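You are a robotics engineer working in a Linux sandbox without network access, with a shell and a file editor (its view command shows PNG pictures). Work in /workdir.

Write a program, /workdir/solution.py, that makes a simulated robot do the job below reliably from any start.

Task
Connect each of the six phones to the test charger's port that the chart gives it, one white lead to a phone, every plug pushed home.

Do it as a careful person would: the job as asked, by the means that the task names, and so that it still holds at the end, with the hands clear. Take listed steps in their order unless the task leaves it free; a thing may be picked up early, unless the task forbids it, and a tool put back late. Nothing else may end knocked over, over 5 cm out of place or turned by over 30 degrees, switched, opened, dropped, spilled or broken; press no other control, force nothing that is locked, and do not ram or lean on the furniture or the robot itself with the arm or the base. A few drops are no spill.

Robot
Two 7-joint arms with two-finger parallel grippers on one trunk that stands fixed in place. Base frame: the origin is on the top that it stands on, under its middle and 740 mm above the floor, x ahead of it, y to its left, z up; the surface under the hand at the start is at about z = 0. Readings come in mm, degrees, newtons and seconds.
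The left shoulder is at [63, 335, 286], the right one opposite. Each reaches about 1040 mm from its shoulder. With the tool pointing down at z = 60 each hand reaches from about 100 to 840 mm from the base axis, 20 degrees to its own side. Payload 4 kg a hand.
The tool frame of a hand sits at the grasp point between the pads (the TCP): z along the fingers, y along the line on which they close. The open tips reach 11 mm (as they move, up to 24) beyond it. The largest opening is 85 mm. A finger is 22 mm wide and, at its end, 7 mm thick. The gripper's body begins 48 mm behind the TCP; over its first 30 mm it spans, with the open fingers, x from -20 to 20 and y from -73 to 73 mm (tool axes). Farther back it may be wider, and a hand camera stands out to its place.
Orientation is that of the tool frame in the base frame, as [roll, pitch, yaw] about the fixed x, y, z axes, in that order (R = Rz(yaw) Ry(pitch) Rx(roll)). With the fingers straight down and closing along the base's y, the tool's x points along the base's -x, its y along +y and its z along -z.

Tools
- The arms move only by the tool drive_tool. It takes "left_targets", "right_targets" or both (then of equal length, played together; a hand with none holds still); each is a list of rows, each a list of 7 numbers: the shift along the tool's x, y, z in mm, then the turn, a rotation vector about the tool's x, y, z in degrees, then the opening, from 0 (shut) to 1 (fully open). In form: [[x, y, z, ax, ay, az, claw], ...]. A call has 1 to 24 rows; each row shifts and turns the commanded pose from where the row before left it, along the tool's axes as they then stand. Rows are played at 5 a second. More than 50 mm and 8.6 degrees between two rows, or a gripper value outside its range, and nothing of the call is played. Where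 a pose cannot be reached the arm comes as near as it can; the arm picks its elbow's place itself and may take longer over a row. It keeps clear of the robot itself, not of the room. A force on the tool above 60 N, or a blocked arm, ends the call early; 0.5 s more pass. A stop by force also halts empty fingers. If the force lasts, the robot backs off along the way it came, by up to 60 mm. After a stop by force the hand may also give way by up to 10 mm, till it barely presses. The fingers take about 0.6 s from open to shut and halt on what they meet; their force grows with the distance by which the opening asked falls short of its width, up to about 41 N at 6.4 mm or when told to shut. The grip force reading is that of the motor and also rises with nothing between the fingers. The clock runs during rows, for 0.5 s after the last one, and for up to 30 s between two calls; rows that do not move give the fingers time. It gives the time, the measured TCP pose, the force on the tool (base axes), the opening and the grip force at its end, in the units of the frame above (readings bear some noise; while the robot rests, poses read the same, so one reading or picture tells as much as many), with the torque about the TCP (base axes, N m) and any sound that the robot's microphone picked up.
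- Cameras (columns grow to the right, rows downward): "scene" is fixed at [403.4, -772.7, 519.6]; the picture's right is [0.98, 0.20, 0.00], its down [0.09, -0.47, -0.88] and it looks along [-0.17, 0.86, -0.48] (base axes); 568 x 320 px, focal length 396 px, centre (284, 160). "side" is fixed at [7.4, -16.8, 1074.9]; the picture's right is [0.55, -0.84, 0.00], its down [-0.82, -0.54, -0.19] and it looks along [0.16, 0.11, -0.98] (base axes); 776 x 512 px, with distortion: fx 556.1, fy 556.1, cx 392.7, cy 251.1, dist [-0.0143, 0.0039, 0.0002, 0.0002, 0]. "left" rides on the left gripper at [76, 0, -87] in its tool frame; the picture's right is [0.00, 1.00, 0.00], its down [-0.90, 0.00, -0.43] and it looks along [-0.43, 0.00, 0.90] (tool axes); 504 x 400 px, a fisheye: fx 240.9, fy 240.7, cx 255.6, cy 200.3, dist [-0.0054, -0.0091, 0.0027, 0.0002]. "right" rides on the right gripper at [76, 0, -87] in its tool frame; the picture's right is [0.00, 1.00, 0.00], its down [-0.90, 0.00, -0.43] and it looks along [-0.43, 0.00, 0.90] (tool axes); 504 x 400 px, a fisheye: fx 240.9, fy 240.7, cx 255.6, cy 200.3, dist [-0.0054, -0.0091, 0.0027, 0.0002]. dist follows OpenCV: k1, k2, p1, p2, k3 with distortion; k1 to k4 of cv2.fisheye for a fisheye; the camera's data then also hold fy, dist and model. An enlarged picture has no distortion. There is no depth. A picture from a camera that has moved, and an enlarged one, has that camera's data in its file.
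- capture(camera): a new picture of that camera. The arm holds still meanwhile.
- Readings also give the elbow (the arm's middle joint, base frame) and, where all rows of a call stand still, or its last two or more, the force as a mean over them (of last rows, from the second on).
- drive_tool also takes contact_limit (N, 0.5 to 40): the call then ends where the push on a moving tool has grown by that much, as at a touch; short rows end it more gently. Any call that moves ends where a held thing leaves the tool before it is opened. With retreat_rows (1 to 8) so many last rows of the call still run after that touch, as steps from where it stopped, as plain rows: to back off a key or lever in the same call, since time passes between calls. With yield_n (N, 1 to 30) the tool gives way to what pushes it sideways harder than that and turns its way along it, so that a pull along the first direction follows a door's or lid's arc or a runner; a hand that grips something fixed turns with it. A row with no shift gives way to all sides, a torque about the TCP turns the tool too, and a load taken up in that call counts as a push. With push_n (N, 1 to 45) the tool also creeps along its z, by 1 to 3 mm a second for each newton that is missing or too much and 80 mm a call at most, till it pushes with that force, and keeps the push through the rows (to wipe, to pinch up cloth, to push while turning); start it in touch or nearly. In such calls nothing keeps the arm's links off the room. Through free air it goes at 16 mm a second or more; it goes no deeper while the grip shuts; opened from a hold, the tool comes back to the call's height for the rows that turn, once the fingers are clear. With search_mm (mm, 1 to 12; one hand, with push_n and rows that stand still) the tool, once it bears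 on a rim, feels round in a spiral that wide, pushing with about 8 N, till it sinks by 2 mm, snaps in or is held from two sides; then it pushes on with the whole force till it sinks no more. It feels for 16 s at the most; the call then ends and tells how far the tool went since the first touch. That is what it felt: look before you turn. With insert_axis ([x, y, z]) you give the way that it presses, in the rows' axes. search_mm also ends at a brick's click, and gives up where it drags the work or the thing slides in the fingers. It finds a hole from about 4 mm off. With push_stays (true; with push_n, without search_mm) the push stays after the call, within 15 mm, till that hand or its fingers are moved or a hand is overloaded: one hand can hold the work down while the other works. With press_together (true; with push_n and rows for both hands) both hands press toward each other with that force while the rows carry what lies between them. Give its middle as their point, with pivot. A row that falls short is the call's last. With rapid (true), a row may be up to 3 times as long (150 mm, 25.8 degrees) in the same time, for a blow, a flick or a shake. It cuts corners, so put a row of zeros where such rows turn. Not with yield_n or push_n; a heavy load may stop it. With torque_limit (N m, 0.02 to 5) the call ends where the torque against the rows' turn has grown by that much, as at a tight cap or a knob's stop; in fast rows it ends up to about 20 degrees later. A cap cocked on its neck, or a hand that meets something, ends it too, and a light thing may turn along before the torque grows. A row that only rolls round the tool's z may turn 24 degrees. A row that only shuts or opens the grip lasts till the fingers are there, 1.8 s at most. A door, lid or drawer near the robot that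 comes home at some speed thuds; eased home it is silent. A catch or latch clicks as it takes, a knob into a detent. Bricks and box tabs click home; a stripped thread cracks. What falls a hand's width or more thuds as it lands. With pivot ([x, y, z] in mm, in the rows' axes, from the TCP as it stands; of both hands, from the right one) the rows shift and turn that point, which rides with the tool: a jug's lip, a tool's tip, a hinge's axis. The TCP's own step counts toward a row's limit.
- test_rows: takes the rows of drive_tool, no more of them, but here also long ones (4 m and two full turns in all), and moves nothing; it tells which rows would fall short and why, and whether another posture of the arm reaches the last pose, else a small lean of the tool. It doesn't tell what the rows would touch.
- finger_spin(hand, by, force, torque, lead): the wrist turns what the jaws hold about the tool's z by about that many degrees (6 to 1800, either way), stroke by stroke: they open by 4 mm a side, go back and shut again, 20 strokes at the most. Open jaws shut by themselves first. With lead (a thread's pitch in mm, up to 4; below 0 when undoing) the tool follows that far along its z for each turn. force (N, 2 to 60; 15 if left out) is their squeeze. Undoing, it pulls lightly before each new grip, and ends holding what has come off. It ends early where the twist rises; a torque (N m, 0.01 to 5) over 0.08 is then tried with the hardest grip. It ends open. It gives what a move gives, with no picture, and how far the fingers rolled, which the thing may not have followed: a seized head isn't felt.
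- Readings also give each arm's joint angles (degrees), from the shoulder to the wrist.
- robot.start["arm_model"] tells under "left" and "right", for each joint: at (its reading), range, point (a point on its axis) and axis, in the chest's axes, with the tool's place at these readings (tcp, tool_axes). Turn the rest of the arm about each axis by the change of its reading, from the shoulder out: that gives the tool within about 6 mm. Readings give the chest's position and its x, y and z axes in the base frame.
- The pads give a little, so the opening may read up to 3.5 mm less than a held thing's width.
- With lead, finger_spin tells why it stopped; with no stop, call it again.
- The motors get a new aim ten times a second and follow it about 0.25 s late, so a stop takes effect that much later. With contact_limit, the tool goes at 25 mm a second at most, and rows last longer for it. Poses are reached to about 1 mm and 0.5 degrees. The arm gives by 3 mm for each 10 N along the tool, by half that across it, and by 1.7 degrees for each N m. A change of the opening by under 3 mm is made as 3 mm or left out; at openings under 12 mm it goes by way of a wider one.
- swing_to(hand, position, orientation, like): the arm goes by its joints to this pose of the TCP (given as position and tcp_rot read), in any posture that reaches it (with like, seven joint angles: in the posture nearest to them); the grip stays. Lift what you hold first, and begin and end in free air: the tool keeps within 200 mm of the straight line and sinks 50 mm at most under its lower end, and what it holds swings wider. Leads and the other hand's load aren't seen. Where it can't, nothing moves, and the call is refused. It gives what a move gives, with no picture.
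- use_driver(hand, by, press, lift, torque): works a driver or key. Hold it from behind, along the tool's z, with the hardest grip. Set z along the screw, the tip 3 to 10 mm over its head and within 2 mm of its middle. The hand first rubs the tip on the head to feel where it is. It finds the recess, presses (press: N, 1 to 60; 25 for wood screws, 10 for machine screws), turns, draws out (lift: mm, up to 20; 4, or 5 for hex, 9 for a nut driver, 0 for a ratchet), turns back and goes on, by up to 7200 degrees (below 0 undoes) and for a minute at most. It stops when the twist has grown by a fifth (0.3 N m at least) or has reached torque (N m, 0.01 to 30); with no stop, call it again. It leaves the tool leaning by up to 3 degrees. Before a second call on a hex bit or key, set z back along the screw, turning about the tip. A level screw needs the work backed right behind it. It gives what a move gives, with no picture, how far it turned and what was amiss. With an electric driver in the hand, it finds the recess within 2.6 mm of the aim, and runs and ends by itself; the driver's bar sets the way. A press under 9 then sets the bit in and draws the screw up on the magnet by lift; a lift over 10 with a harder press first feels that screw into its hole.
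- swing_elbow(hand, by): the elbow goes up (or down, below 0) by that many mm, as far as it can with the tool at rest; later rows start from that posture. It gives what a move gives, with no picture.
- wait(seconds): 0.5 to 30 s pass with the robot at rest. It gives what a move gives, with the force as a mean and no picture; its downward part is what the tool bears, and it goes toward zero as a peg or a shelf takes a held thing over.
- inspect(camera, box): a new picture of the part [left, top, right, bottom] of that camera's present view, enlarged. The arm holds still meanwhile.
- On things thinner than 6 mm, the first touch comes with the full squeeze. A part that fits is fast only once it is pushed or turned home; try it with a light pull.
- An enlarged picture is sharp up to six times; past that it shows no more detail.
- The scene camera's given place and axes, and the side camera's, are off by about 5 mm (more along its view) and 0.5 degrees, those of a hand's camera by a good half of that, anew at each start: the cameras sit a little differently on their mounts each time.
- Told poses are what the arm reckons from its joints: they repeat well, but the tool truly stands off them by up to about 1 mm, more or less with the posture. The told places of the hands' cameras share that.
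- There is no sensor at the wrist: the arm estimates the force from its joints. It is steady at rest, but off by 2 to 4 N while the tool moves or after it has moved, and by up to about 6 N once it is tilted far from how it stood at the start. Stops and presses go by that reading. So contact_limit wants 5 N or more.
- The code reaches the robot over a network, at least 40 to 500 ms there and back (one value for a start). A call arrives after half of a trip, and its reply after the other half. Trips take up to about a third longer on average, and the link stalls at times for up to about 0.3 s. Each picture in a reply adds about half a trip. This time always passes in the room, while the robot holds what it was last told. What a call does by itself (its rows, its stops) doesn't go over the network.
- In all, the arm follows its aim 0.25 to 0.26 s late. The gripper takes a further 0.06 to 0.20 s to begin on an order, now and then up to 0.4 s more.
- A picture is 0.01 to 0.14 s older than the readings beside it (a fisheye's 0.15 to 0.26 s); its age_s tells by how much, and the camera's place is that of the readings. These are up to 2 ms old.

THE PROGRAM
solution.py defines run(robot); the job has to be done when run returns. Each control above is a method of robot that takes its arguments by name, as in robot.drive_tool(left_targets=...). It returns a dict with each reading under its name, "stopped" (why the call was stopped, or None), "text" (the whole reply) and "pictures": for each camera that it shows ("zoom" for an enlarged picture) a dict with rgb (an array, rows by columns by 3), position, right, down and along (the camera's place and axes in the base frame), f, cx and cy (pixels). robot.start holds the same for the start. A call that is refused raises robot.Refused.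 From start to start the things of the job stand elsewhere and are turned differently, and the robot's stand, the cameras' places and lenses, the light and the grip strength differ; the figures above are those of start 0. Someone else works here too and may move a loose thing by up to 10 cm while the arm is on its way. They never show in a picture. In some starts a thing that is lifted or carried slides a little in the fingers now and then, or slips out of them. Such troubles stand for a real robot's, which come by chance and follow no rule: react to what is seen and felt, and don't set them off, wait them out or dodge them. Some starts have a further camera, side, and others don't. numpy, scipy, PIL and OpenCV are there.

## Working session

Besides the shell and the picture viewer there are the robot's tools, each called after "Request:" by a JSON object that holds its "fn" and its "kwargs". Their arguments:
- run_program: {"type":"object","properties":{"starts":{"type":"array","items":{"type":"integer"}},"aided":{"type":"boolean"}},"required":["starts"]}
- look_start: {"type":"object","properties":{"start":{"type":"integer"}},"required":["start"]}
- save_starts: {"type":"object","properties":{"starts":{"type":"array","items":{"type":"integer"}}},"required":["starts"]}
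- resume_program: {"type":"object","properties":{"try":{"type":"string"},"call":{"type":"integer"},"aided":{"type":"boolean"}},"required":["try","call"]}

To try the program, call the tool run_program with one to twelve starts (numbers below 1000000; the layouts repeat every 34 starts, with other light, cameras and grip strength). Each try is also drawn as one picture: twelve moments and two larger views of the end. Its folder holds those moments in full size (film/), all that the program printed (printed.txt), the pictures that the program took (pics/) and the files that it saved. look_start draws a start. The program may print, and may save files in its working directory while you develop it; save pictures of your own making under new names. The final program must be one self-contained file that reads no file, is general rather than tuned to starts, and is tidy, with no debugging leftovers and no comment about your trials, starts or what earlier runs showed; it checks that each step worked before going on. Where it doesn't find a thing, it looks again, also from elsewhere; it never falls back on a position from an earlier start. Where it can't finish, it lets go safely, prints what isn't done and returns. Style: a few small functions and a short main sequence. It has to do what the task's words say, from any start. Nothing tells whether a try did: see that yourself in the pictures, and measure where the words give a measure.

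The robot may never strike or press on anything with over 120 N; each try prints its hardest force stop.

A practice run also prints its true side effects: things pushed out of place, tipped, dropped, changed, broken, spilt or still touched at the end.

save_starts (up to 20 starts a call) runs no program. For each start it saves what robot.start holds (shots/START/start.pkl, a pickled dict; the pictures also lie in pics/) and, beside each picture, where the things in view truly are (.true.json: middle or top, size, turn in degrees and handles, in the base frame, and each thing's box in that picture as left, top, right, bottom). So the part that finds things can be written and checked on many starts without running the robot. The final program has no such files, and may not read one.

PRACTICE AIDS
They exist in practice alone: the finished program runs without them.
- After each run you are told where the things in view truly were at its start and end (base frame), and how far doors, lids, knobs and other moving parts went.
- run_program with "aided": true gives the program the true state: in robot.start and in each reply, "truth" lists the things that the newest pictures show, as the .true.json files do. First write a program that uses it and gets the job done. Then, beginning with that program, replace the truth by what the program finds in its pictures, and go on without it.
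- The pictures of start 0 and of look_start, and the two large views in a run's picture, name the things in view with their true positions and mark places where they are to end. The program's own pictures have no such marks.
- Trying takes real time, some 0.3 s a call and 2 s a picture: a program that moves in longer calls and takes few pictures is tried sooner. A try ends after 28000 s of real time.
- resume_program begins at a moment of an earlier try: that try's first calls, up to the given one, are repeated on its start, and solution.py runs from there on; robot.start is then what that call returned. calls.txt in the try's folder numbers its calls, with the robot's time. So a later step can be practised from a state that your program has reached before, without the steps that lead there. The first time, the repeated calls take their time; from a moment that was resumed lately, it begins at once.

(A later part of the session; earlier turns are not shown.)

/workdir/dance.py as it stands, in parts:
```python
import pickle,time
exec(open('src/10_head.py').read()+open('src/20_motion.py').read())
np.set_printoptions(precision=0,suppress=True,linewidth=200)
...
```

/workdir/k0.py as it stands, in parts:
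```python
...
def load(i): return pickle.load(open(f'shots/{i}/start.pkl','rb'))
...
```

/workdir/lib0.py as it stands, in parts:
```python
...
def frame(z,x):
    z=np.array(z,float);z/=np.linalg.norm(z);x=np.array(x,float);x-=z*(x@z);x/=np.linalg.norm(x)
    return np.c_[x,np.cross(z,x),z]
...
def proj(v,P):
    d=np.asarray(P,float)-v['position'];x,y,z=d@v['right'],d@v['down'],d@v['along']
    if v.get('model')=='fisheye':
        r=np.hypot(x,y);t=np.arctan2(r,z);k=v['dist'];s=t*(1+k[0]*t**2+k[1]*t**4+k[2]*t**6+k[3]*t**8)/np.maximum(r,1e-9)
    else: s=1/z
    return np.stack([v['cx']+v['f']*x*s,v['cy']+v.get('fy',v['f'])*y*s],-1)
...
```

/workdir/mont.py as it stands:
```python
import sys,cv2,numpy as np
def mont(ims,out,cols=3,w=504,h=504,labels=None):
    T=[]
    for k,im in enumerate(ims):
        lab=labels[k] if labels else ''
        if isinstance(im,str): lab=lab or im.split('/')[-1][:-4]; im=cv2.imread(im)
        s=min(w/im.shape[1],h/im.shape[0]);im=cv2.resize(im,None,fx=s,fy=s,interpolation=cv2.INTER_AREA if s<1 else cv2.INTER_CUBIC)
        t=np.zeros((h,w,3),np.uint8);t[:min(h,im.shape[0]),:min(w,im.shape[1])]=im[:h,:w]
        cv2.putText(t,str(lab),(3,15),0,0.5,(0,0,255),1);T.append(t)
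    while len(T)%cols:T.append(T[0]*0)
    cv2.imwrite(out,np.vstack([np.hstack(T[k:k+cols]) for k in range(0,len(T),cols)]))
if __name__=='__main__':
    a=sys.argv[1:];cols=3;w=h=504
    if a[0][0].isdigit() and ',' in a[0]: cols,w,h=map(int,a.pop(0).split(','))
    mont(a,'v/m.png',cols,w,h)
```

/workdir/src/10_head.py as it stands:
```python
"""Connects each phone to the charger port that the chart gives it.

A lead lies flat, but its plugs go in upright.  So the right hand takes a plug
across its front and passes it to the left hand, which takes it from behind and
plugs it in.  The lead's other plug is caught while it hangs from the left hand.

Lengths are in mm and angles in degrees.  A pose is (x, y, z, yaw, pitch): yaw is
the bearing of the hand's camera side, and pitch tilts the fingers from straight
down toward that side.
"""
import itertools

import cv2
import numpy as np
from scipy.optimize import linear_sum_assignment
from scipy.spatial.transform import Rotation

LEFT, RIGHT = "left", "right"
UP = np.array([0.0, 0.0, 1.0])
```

View /workdir/v/m.png

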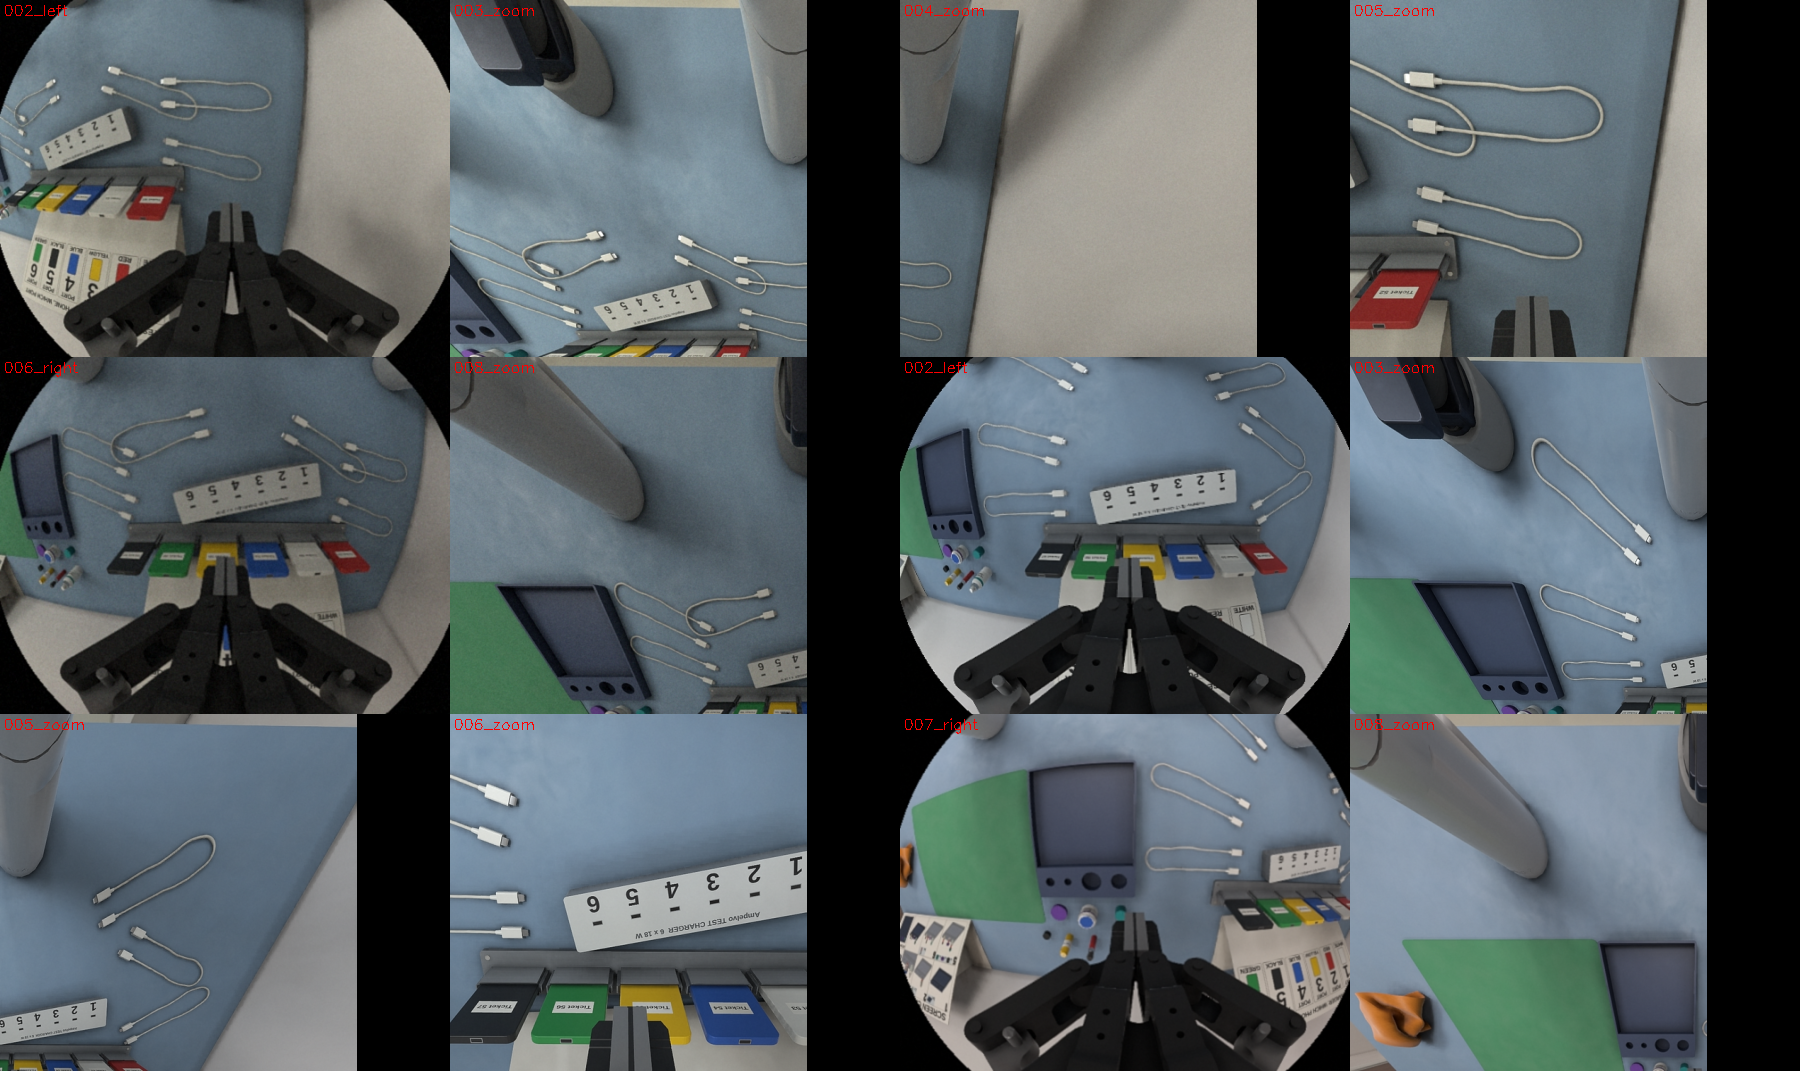

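```bash
cd /workdir && python3 - <<'E'
import pickle,cv2,numpy as np
from lib0 import *
from mont import mont
ims=[];lab=[]
for i in (0,1,2,3,4,5):
  for h in ('left','right'):
    s=pickle.load(open(f'shots/{i}/start.pkl','rb'));v=s['pictures'][h]
    p=np.array(s[h+'_position']);R=Rot.from_euler('xyz',s[h+'_tcp_rot'],degrees=True).as_matrix()
    Z,Y=np.meshgrid(np.arange(35,-45,-.25),np.arange(-75,75,.25),indexing='ij')
    uv=proj(v,p+np.stack([Y*0+11,Y,Z],-1)@R.T).astype(np.float32)
    o=cv2.remap(v['rgb'],uv[...,0],uv[...,1],cv2.INTER_CUBIC)[...,::-1]
    o=(255*(o/255)**.6).astype(np.uint8).copy()
    for y in (-42.5,42.5): cv2.circle(o,(int((y+75)*4),(35-11)*4),2,(0,0,255),-1)
    ims.append(o);lab.append(f"{i}{h} {(R.T@(v['position']-p)).round(1)} {v['f']}")
mont(ims,'v/m.png',3,600,320,labels=lab)
E
```

```text
(no output)
```

View /workdir/v/m.png

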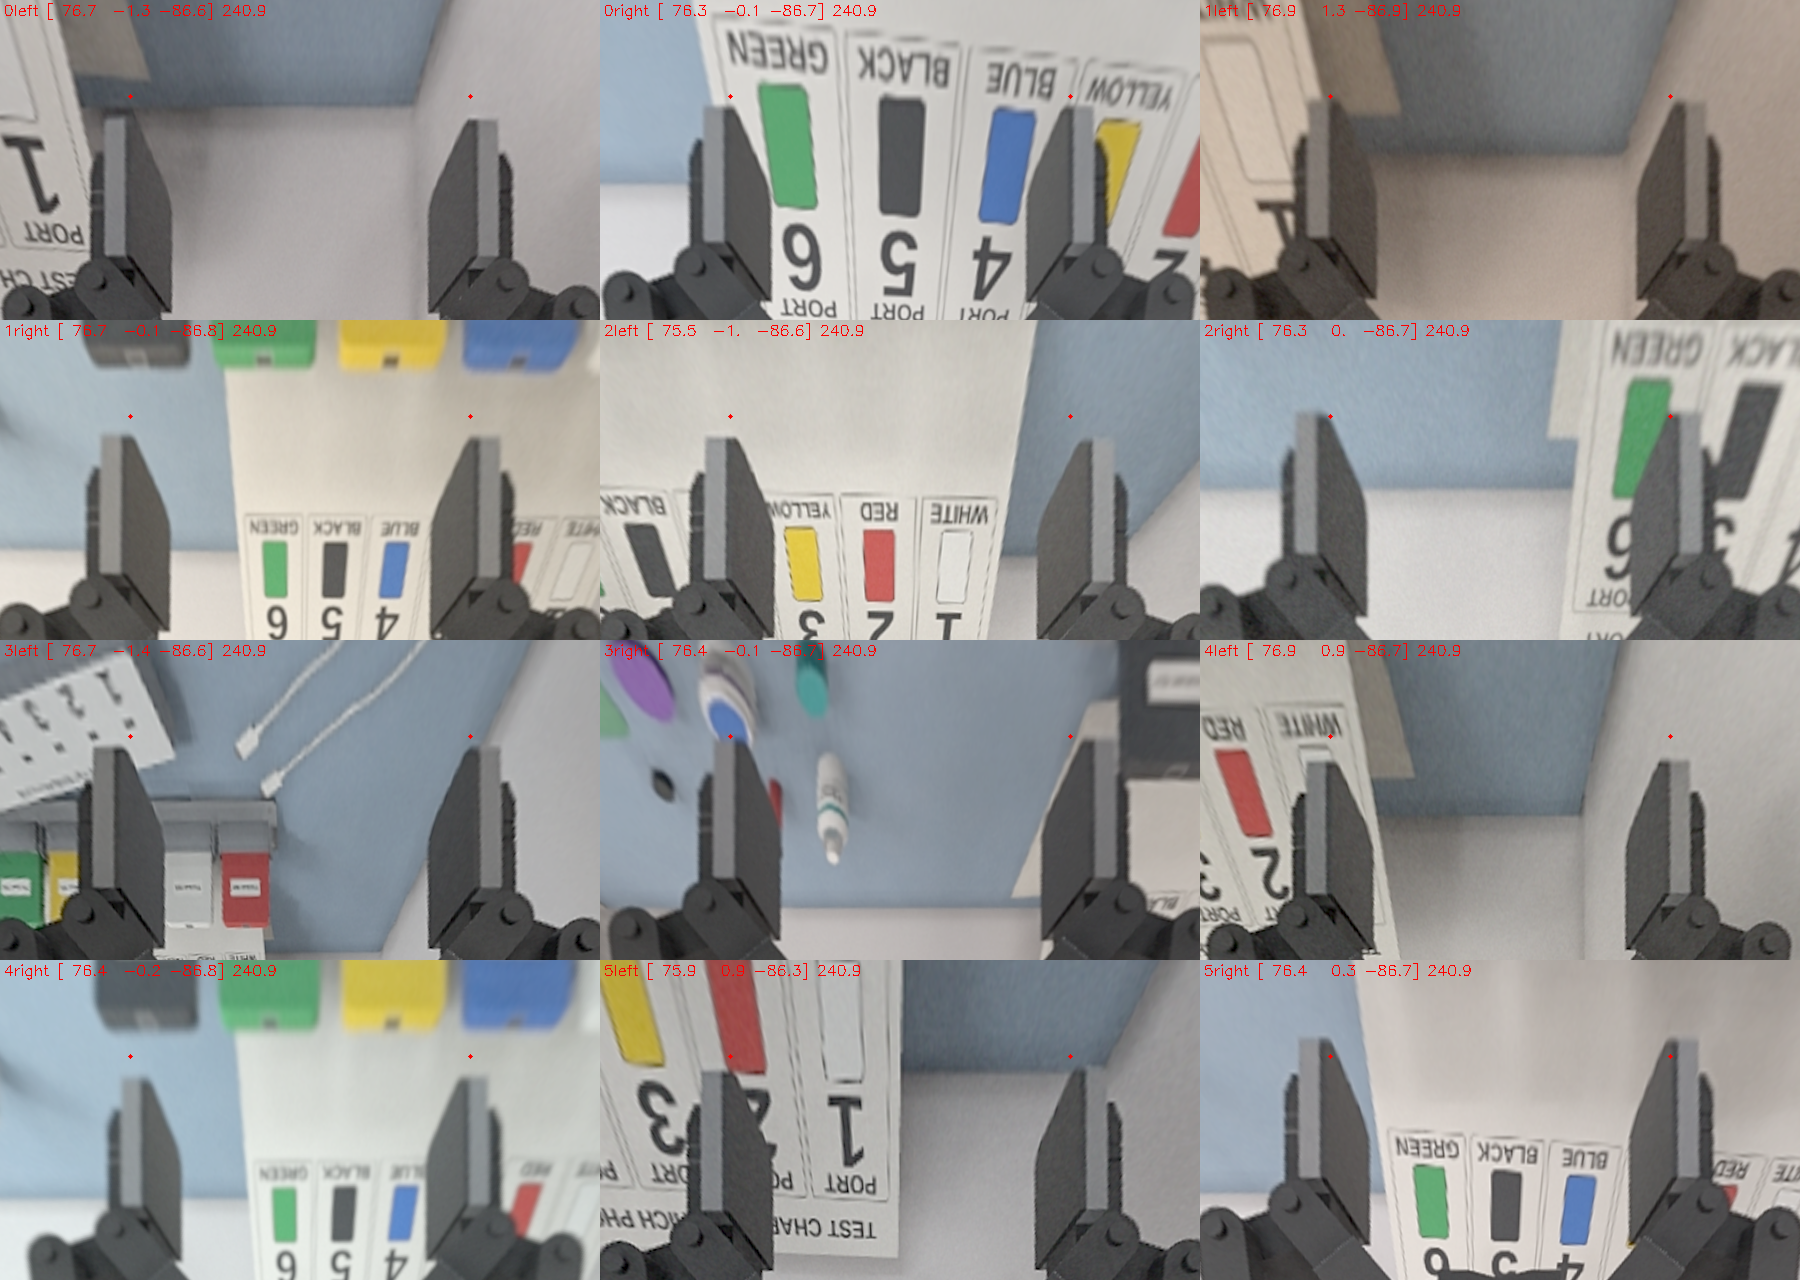

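```bash
cd /workdir && cat > src/20_view.py <<'E'

# ---------------------------------------------------------------- pictures

class View:
    """A hand camera's picture, sampled at points of the base frame."""

    def __init__(self, picture, shift=0.0):
        self.picture = picture
        self.position = np.array(picture["position"], float) + shift
        self.axes = np.column_stack([picture["right"], picture["down"], picture["along"]])
        self.log = np.log(picture["rgb"].astype(np.float32) + 8)

    def pixel(self, points):
        picture = self.picture
        x, y, z = np.moveaxis((points - self.position) @ self.axes, -1, 0)
        if picture.get("model") == "fisheye":
            radius = np.hypot(x, y) + 1e-9
            angle = np.arctan2(radius, z)
            scale = angle * np.polyval([*picture["dist"][::-1], 1], angle ** 2) / radius
        else:
            scale = 1 / np.maximum(z, 1e-3)
        return np.stack([picture["cx"] + picture["f"] * x * scale,
                         picture["cy"] + picture.get("fy", picture["f"]) * y * scale], -1)

    def sample(self, image, points):
        """The image's values at a two-dimensional array of points."""
        return cv2.remap(image, self.pixel(points).astype(np.float32), None, cv2.INTER_LINEAR,
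                         borderMode=cv2.BORDER_REPLICATE)


def grid(*ranges):
    return np.stack(np.meshgrid(*ranges, indexing="ij"), -1).reshape(-1, len(ranges)).astype(float)


def best_fit(score, guess, spans, counts):
    """The parameters near a guess that score highest, by ever finer grids, and their score."""
    guess, spans, counts = (np.array(value, float) for value in (guess, spans, counts))
    for _ in range(4):
        trials = guess + grid(*(np.linspace(-span, span, 2 * int(count) + 1) for span, count in zip(spans, counts)))
        scores = np.concatenate([score(part) for part in np.array_split(trials, len(trials) // 4000 + 1)])
        guess, spans, counts = trials[scores.argmax()], spans / np.maximum(counts, 1), np.minimum(counts, 3)
    return guess, scores.max()


def camera_error(view, tcp, tool):
    """How far a hand's camera stands off its told place (tool axes), from the grey strips of the open fingers."""
    def band(across, along):
        return tcp + grid([11], np.r_[across, np.negative(across)], along) @ tool.T

    length, width = np.arange(-18, 8, 4), [45.5, 47, 48.5]
    edges = [(band([45.2], length), band([43.8], length)), (band([48.7], length[:4]), band([50.1], length[:4])),
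             (band(width, [-25.6]), band(width, [-27.4])), (band([43.2], [12]), band([43.2], [10])),
             (band(width, np.arange(-24, 10, 4)), band([42, 43.2], np.arange(-24, 10, 4)))]
    grey = view.log.mean(2)

    def score(errors):
        level = lambda points: view.sample(grey, points - (errors @ tool.T)[:, None]).mean(1)
        return sum(np.minimum(level(light) - level(dark), 0.5) for light, dark in edges)

    return best_fit(score, [0, 0, 0], [10, 8, 12], [10, 8, 10])[0]

E
git mv 2>/dev/null; mv src/20_motion.py src/old_motion.txt; sed -i "s#src/20_motion.py#src/old_motion.txt#" dance.py
cat > tcal.py <<'E'
import pickle,time
exec(open('src/10_head.py').read()+open('src/20_view.py').read())
from mont import mont
np.set_printoptions(precision=1,suppress=True,linewidth=200)
E=[];acc=[];ims=[];t=time.time()
for i in range(34):
  s=pickle.load(open(f'shots/{i}/start.pkl','rb'))
  for h in ('left','right'):
    v=View(s['pictures'][h]);p=np.array(s[h+'_position']);R=Rotation.from_euler('xyz',s[h+'_tcp_rot'],degrees=True).as_matrix()
    e=camera_error(v,p,R);E.append(e)
    v=View(s['pictures'][h],R@e)
    Z,Y=np.meshgrid(np.arange(20,-35,-.2),np.r_[np.arange(-57,-35,.2),np.arange(35,57,.2)],indexing='ij')
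    o=v.sample(v.picture['rgb'],p+np.stack([Y*0+11,Y,Z],-1)@R.T)[...,::-1];o=(255*(o/255)**.6).astype(np.uint8).copy();acc.append(o.astype(float))
    o[45,::4]=(0,0,255);o[::4,72]=(0,0,255);o[::4,147]=(0,0,255);ims.append(o)
E=np.array(E);print(E.mean(0),E.std(0),np.abs(E).max(0),(time.time()-t)/68)
ims.append(np.mean(acc,0).astype(np.uint8))
mont(ims,'v/m.png',12,150,188,labels=[str(k//2) for k in range(69)])
E
python3 tcal.py
```

```text
[-2.7  0.1  6.5] [3.9 3.9 4.6] [ 8.7  8.  13.7] 0.12134331815383013
```

View /workdir/v/m.png

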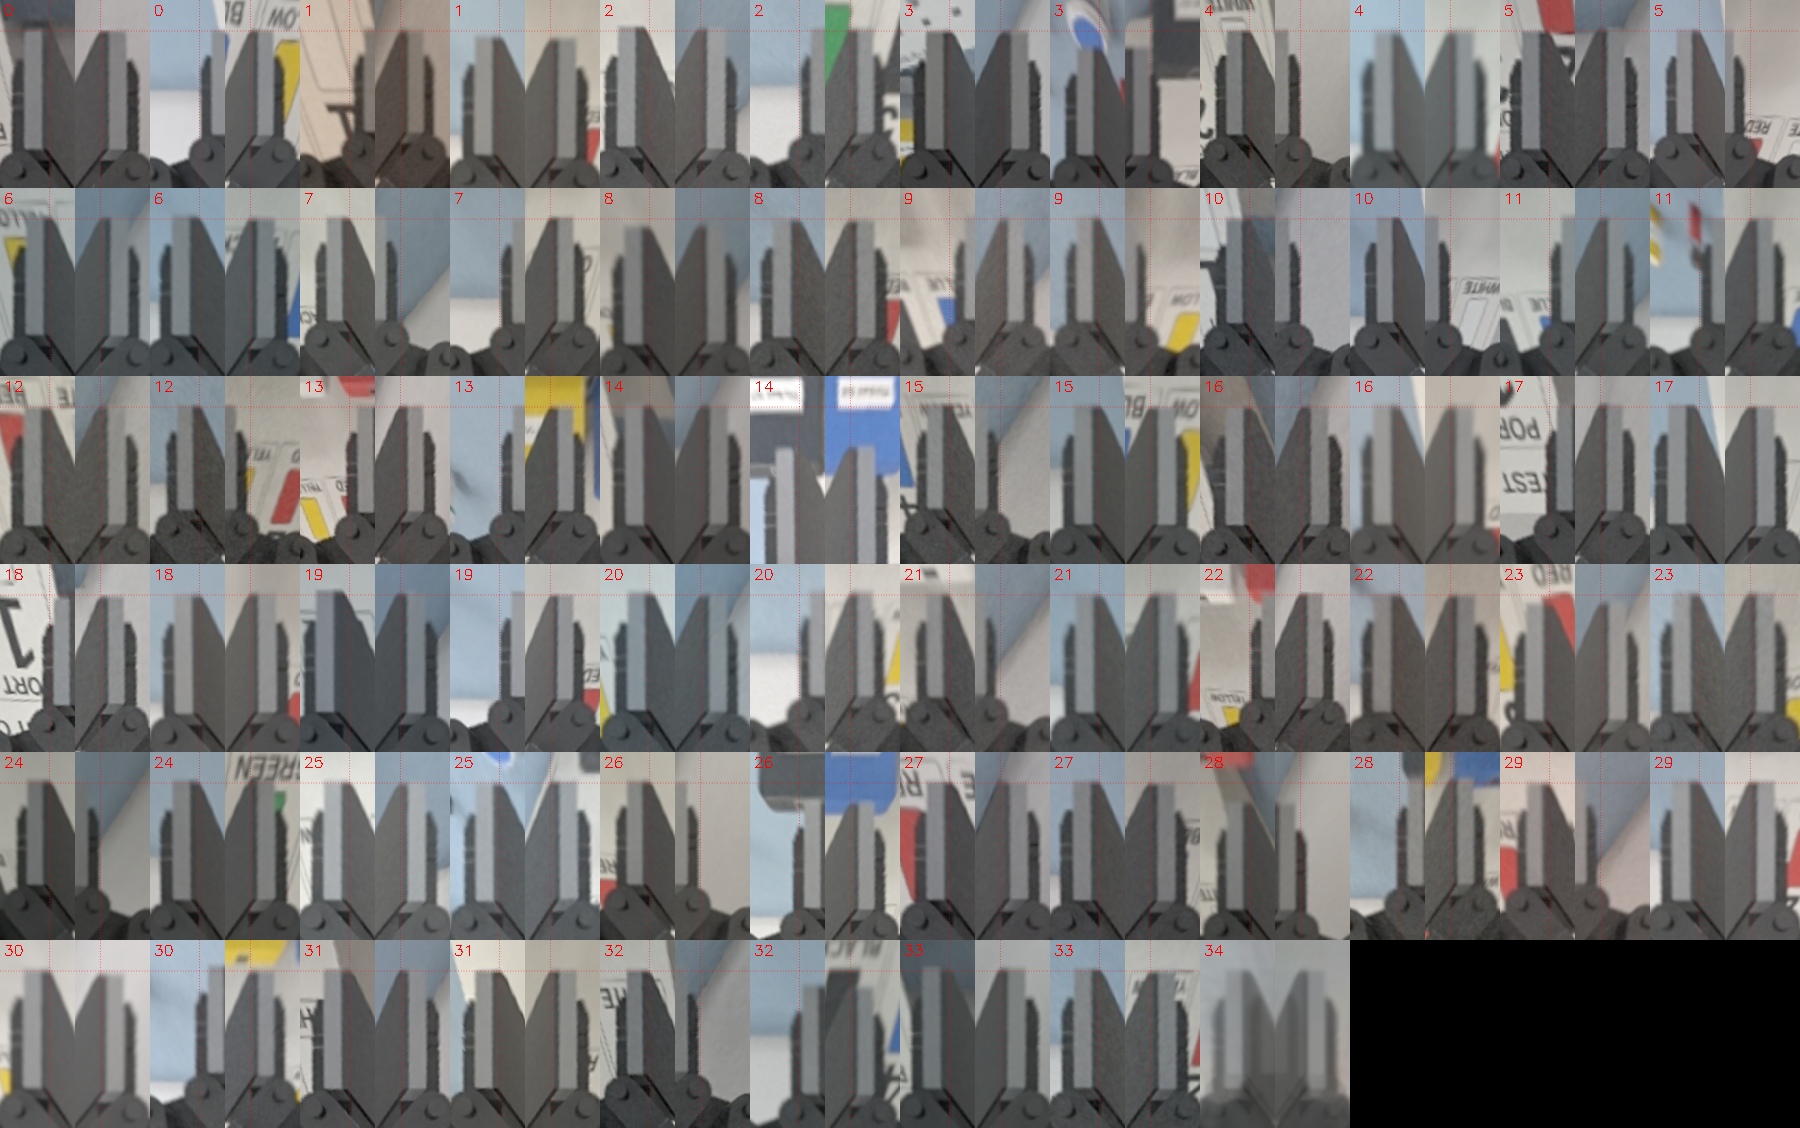

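```bash
cd /workdir && ls && ls src && cat src/10_head.py src/20_view.py
```

```text
__pycache__
dance.py
emu.py
k0.py
k1.py
lib0.py
m1.py
mont.py
pics
runs
sheet.py
shots
solution.py
src
st.py
start0
t1.py
tcal.py
truth.py
v
10_head.py
20_view.py
old_motion.txt
"""Connects each phone to the charger port that the chart gives it.

A lead lies flat, but its plugs go in upright.  So the right hand takes a plug
across its front and passes it to the left hand, which takes it from behind and
plugs it in.  The lead's other plug is caught while it hangs from the left hand.

Lengths are in mm and angles in degrees.  A pose is (x, y, z, yaw, pitch): yaw is
the bearing of the hand's camera side, and pitch tilts the fingers from straight
down toward that side.
"""
import itertools

import cv2
import numpy as np
from scipy.optimize import linear_sum_assignment
from scipy.spatial.transform import Rotation

LEFT, RIGHT = "left", "right"
UP = np.array([0.0, 0.0, 1.0])


# ---------------------------------------------------------------- pictures

class View:
    """A hand camera's picture, sampled at points of the base frame."""

    def __init__(self, picture, shift=0.0):
        self.picture = picture
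        self.position = np.array(picture["position"], float) + shift
        self.axes = np.column_stack([picture["right"], picture["down"], picture["along"]])
        self.log = np.log(picture["rgb"].astype(np.float32) + 8)

    def pixel(self, points):
        picture = self.picture
        x, y, z = np.moveaxis((points - self.position) @ self.axes, -1, 0)
        if picture.get("model") == "fisheye":
            radius = np.hypot(x, y) + 1e-9
            angle = np.arctan2(radius, z)
            scale = angle * np.polyval([*picture["dist"][::-1], 1], angle ** 2) / radius
        else:
            scale = 1 / np.maximum(z, 1e-3)
        return np.stack([picture["cx"] + picture["f"] * x * scale,
                         picture["cy"] + picture.get("fy", picture["f"]) * y * scale], -1)

    def sample(self, image, points):
        """The image's values at a two-dimensional array of points."""
        return cv2.remap(image, self.pixel(points).astype(np.float32), None, cv2.INTER_LINEAR,
                         borderMode=cv2.BORDER_REPLICATE)


def grid(*ranges):
    return np.stack(np.meshgrid(*ranges, indexing="ij"), -1).reshape(-1, len(ranges)).astype(float)


def best_fit(score, guess, spans, counts):
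    """The parameters near a guess that score highest, by ever finer grids, and their score."""
    guess, spans, counts = (np.array(value, float) for value in (guess, spans, counts))
    for _ in range(4):
        trials = guess + grid(*(np.linspace(-span, span, 2 * int(count) + 1) for span, count in zip(spans, counts)))
        scores = np.concatenate([score(part) for part in np.array_split(trials, len(trials) // 4000 + 1)])
        guess, spans, counts = trials[scores.argmax()], spans / np.maximum(counts, 1), np.minimum(counts, 3)
    return guess, scores.max()


def camera_error(view, tcp, tool):
    """How far a hand's camera stands off its told place (tool axes), from the grey strips of the open fingers."""
    def band(across, along):
        return tcp + grid([11], np.r_[across, np.negative(across)], along) @ tool.T

    length, width = np.arange(-18, 8, 4), [45.5, 47, 48.5]
    edges = [(band([45.2], length), band([43.8], length)), (band([48.7], length[:4]), band([50.1], length[:4])),
             (band(width, [-25.6]), band(width, [-27.4])), (band([43.2], [12]), band([43.2], [10])),
             (band(width, np.arange(-24, 10, 4)), band([42, 43.2], np.arange(-24, 10, 4)))]
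    grey = view.log.mean(2)

    def score(errors):
        level = lambda points: view.sample(grey, points - (errors @ tool.T)[:, None]).mean(1)
        return sum(np.minimum(level(light) - level(dark), 0.5) for light, dark in edges)

    return best_fit(score, [0, 0, 0], [10, 8, 12], [10, 8, 10])[0]
```

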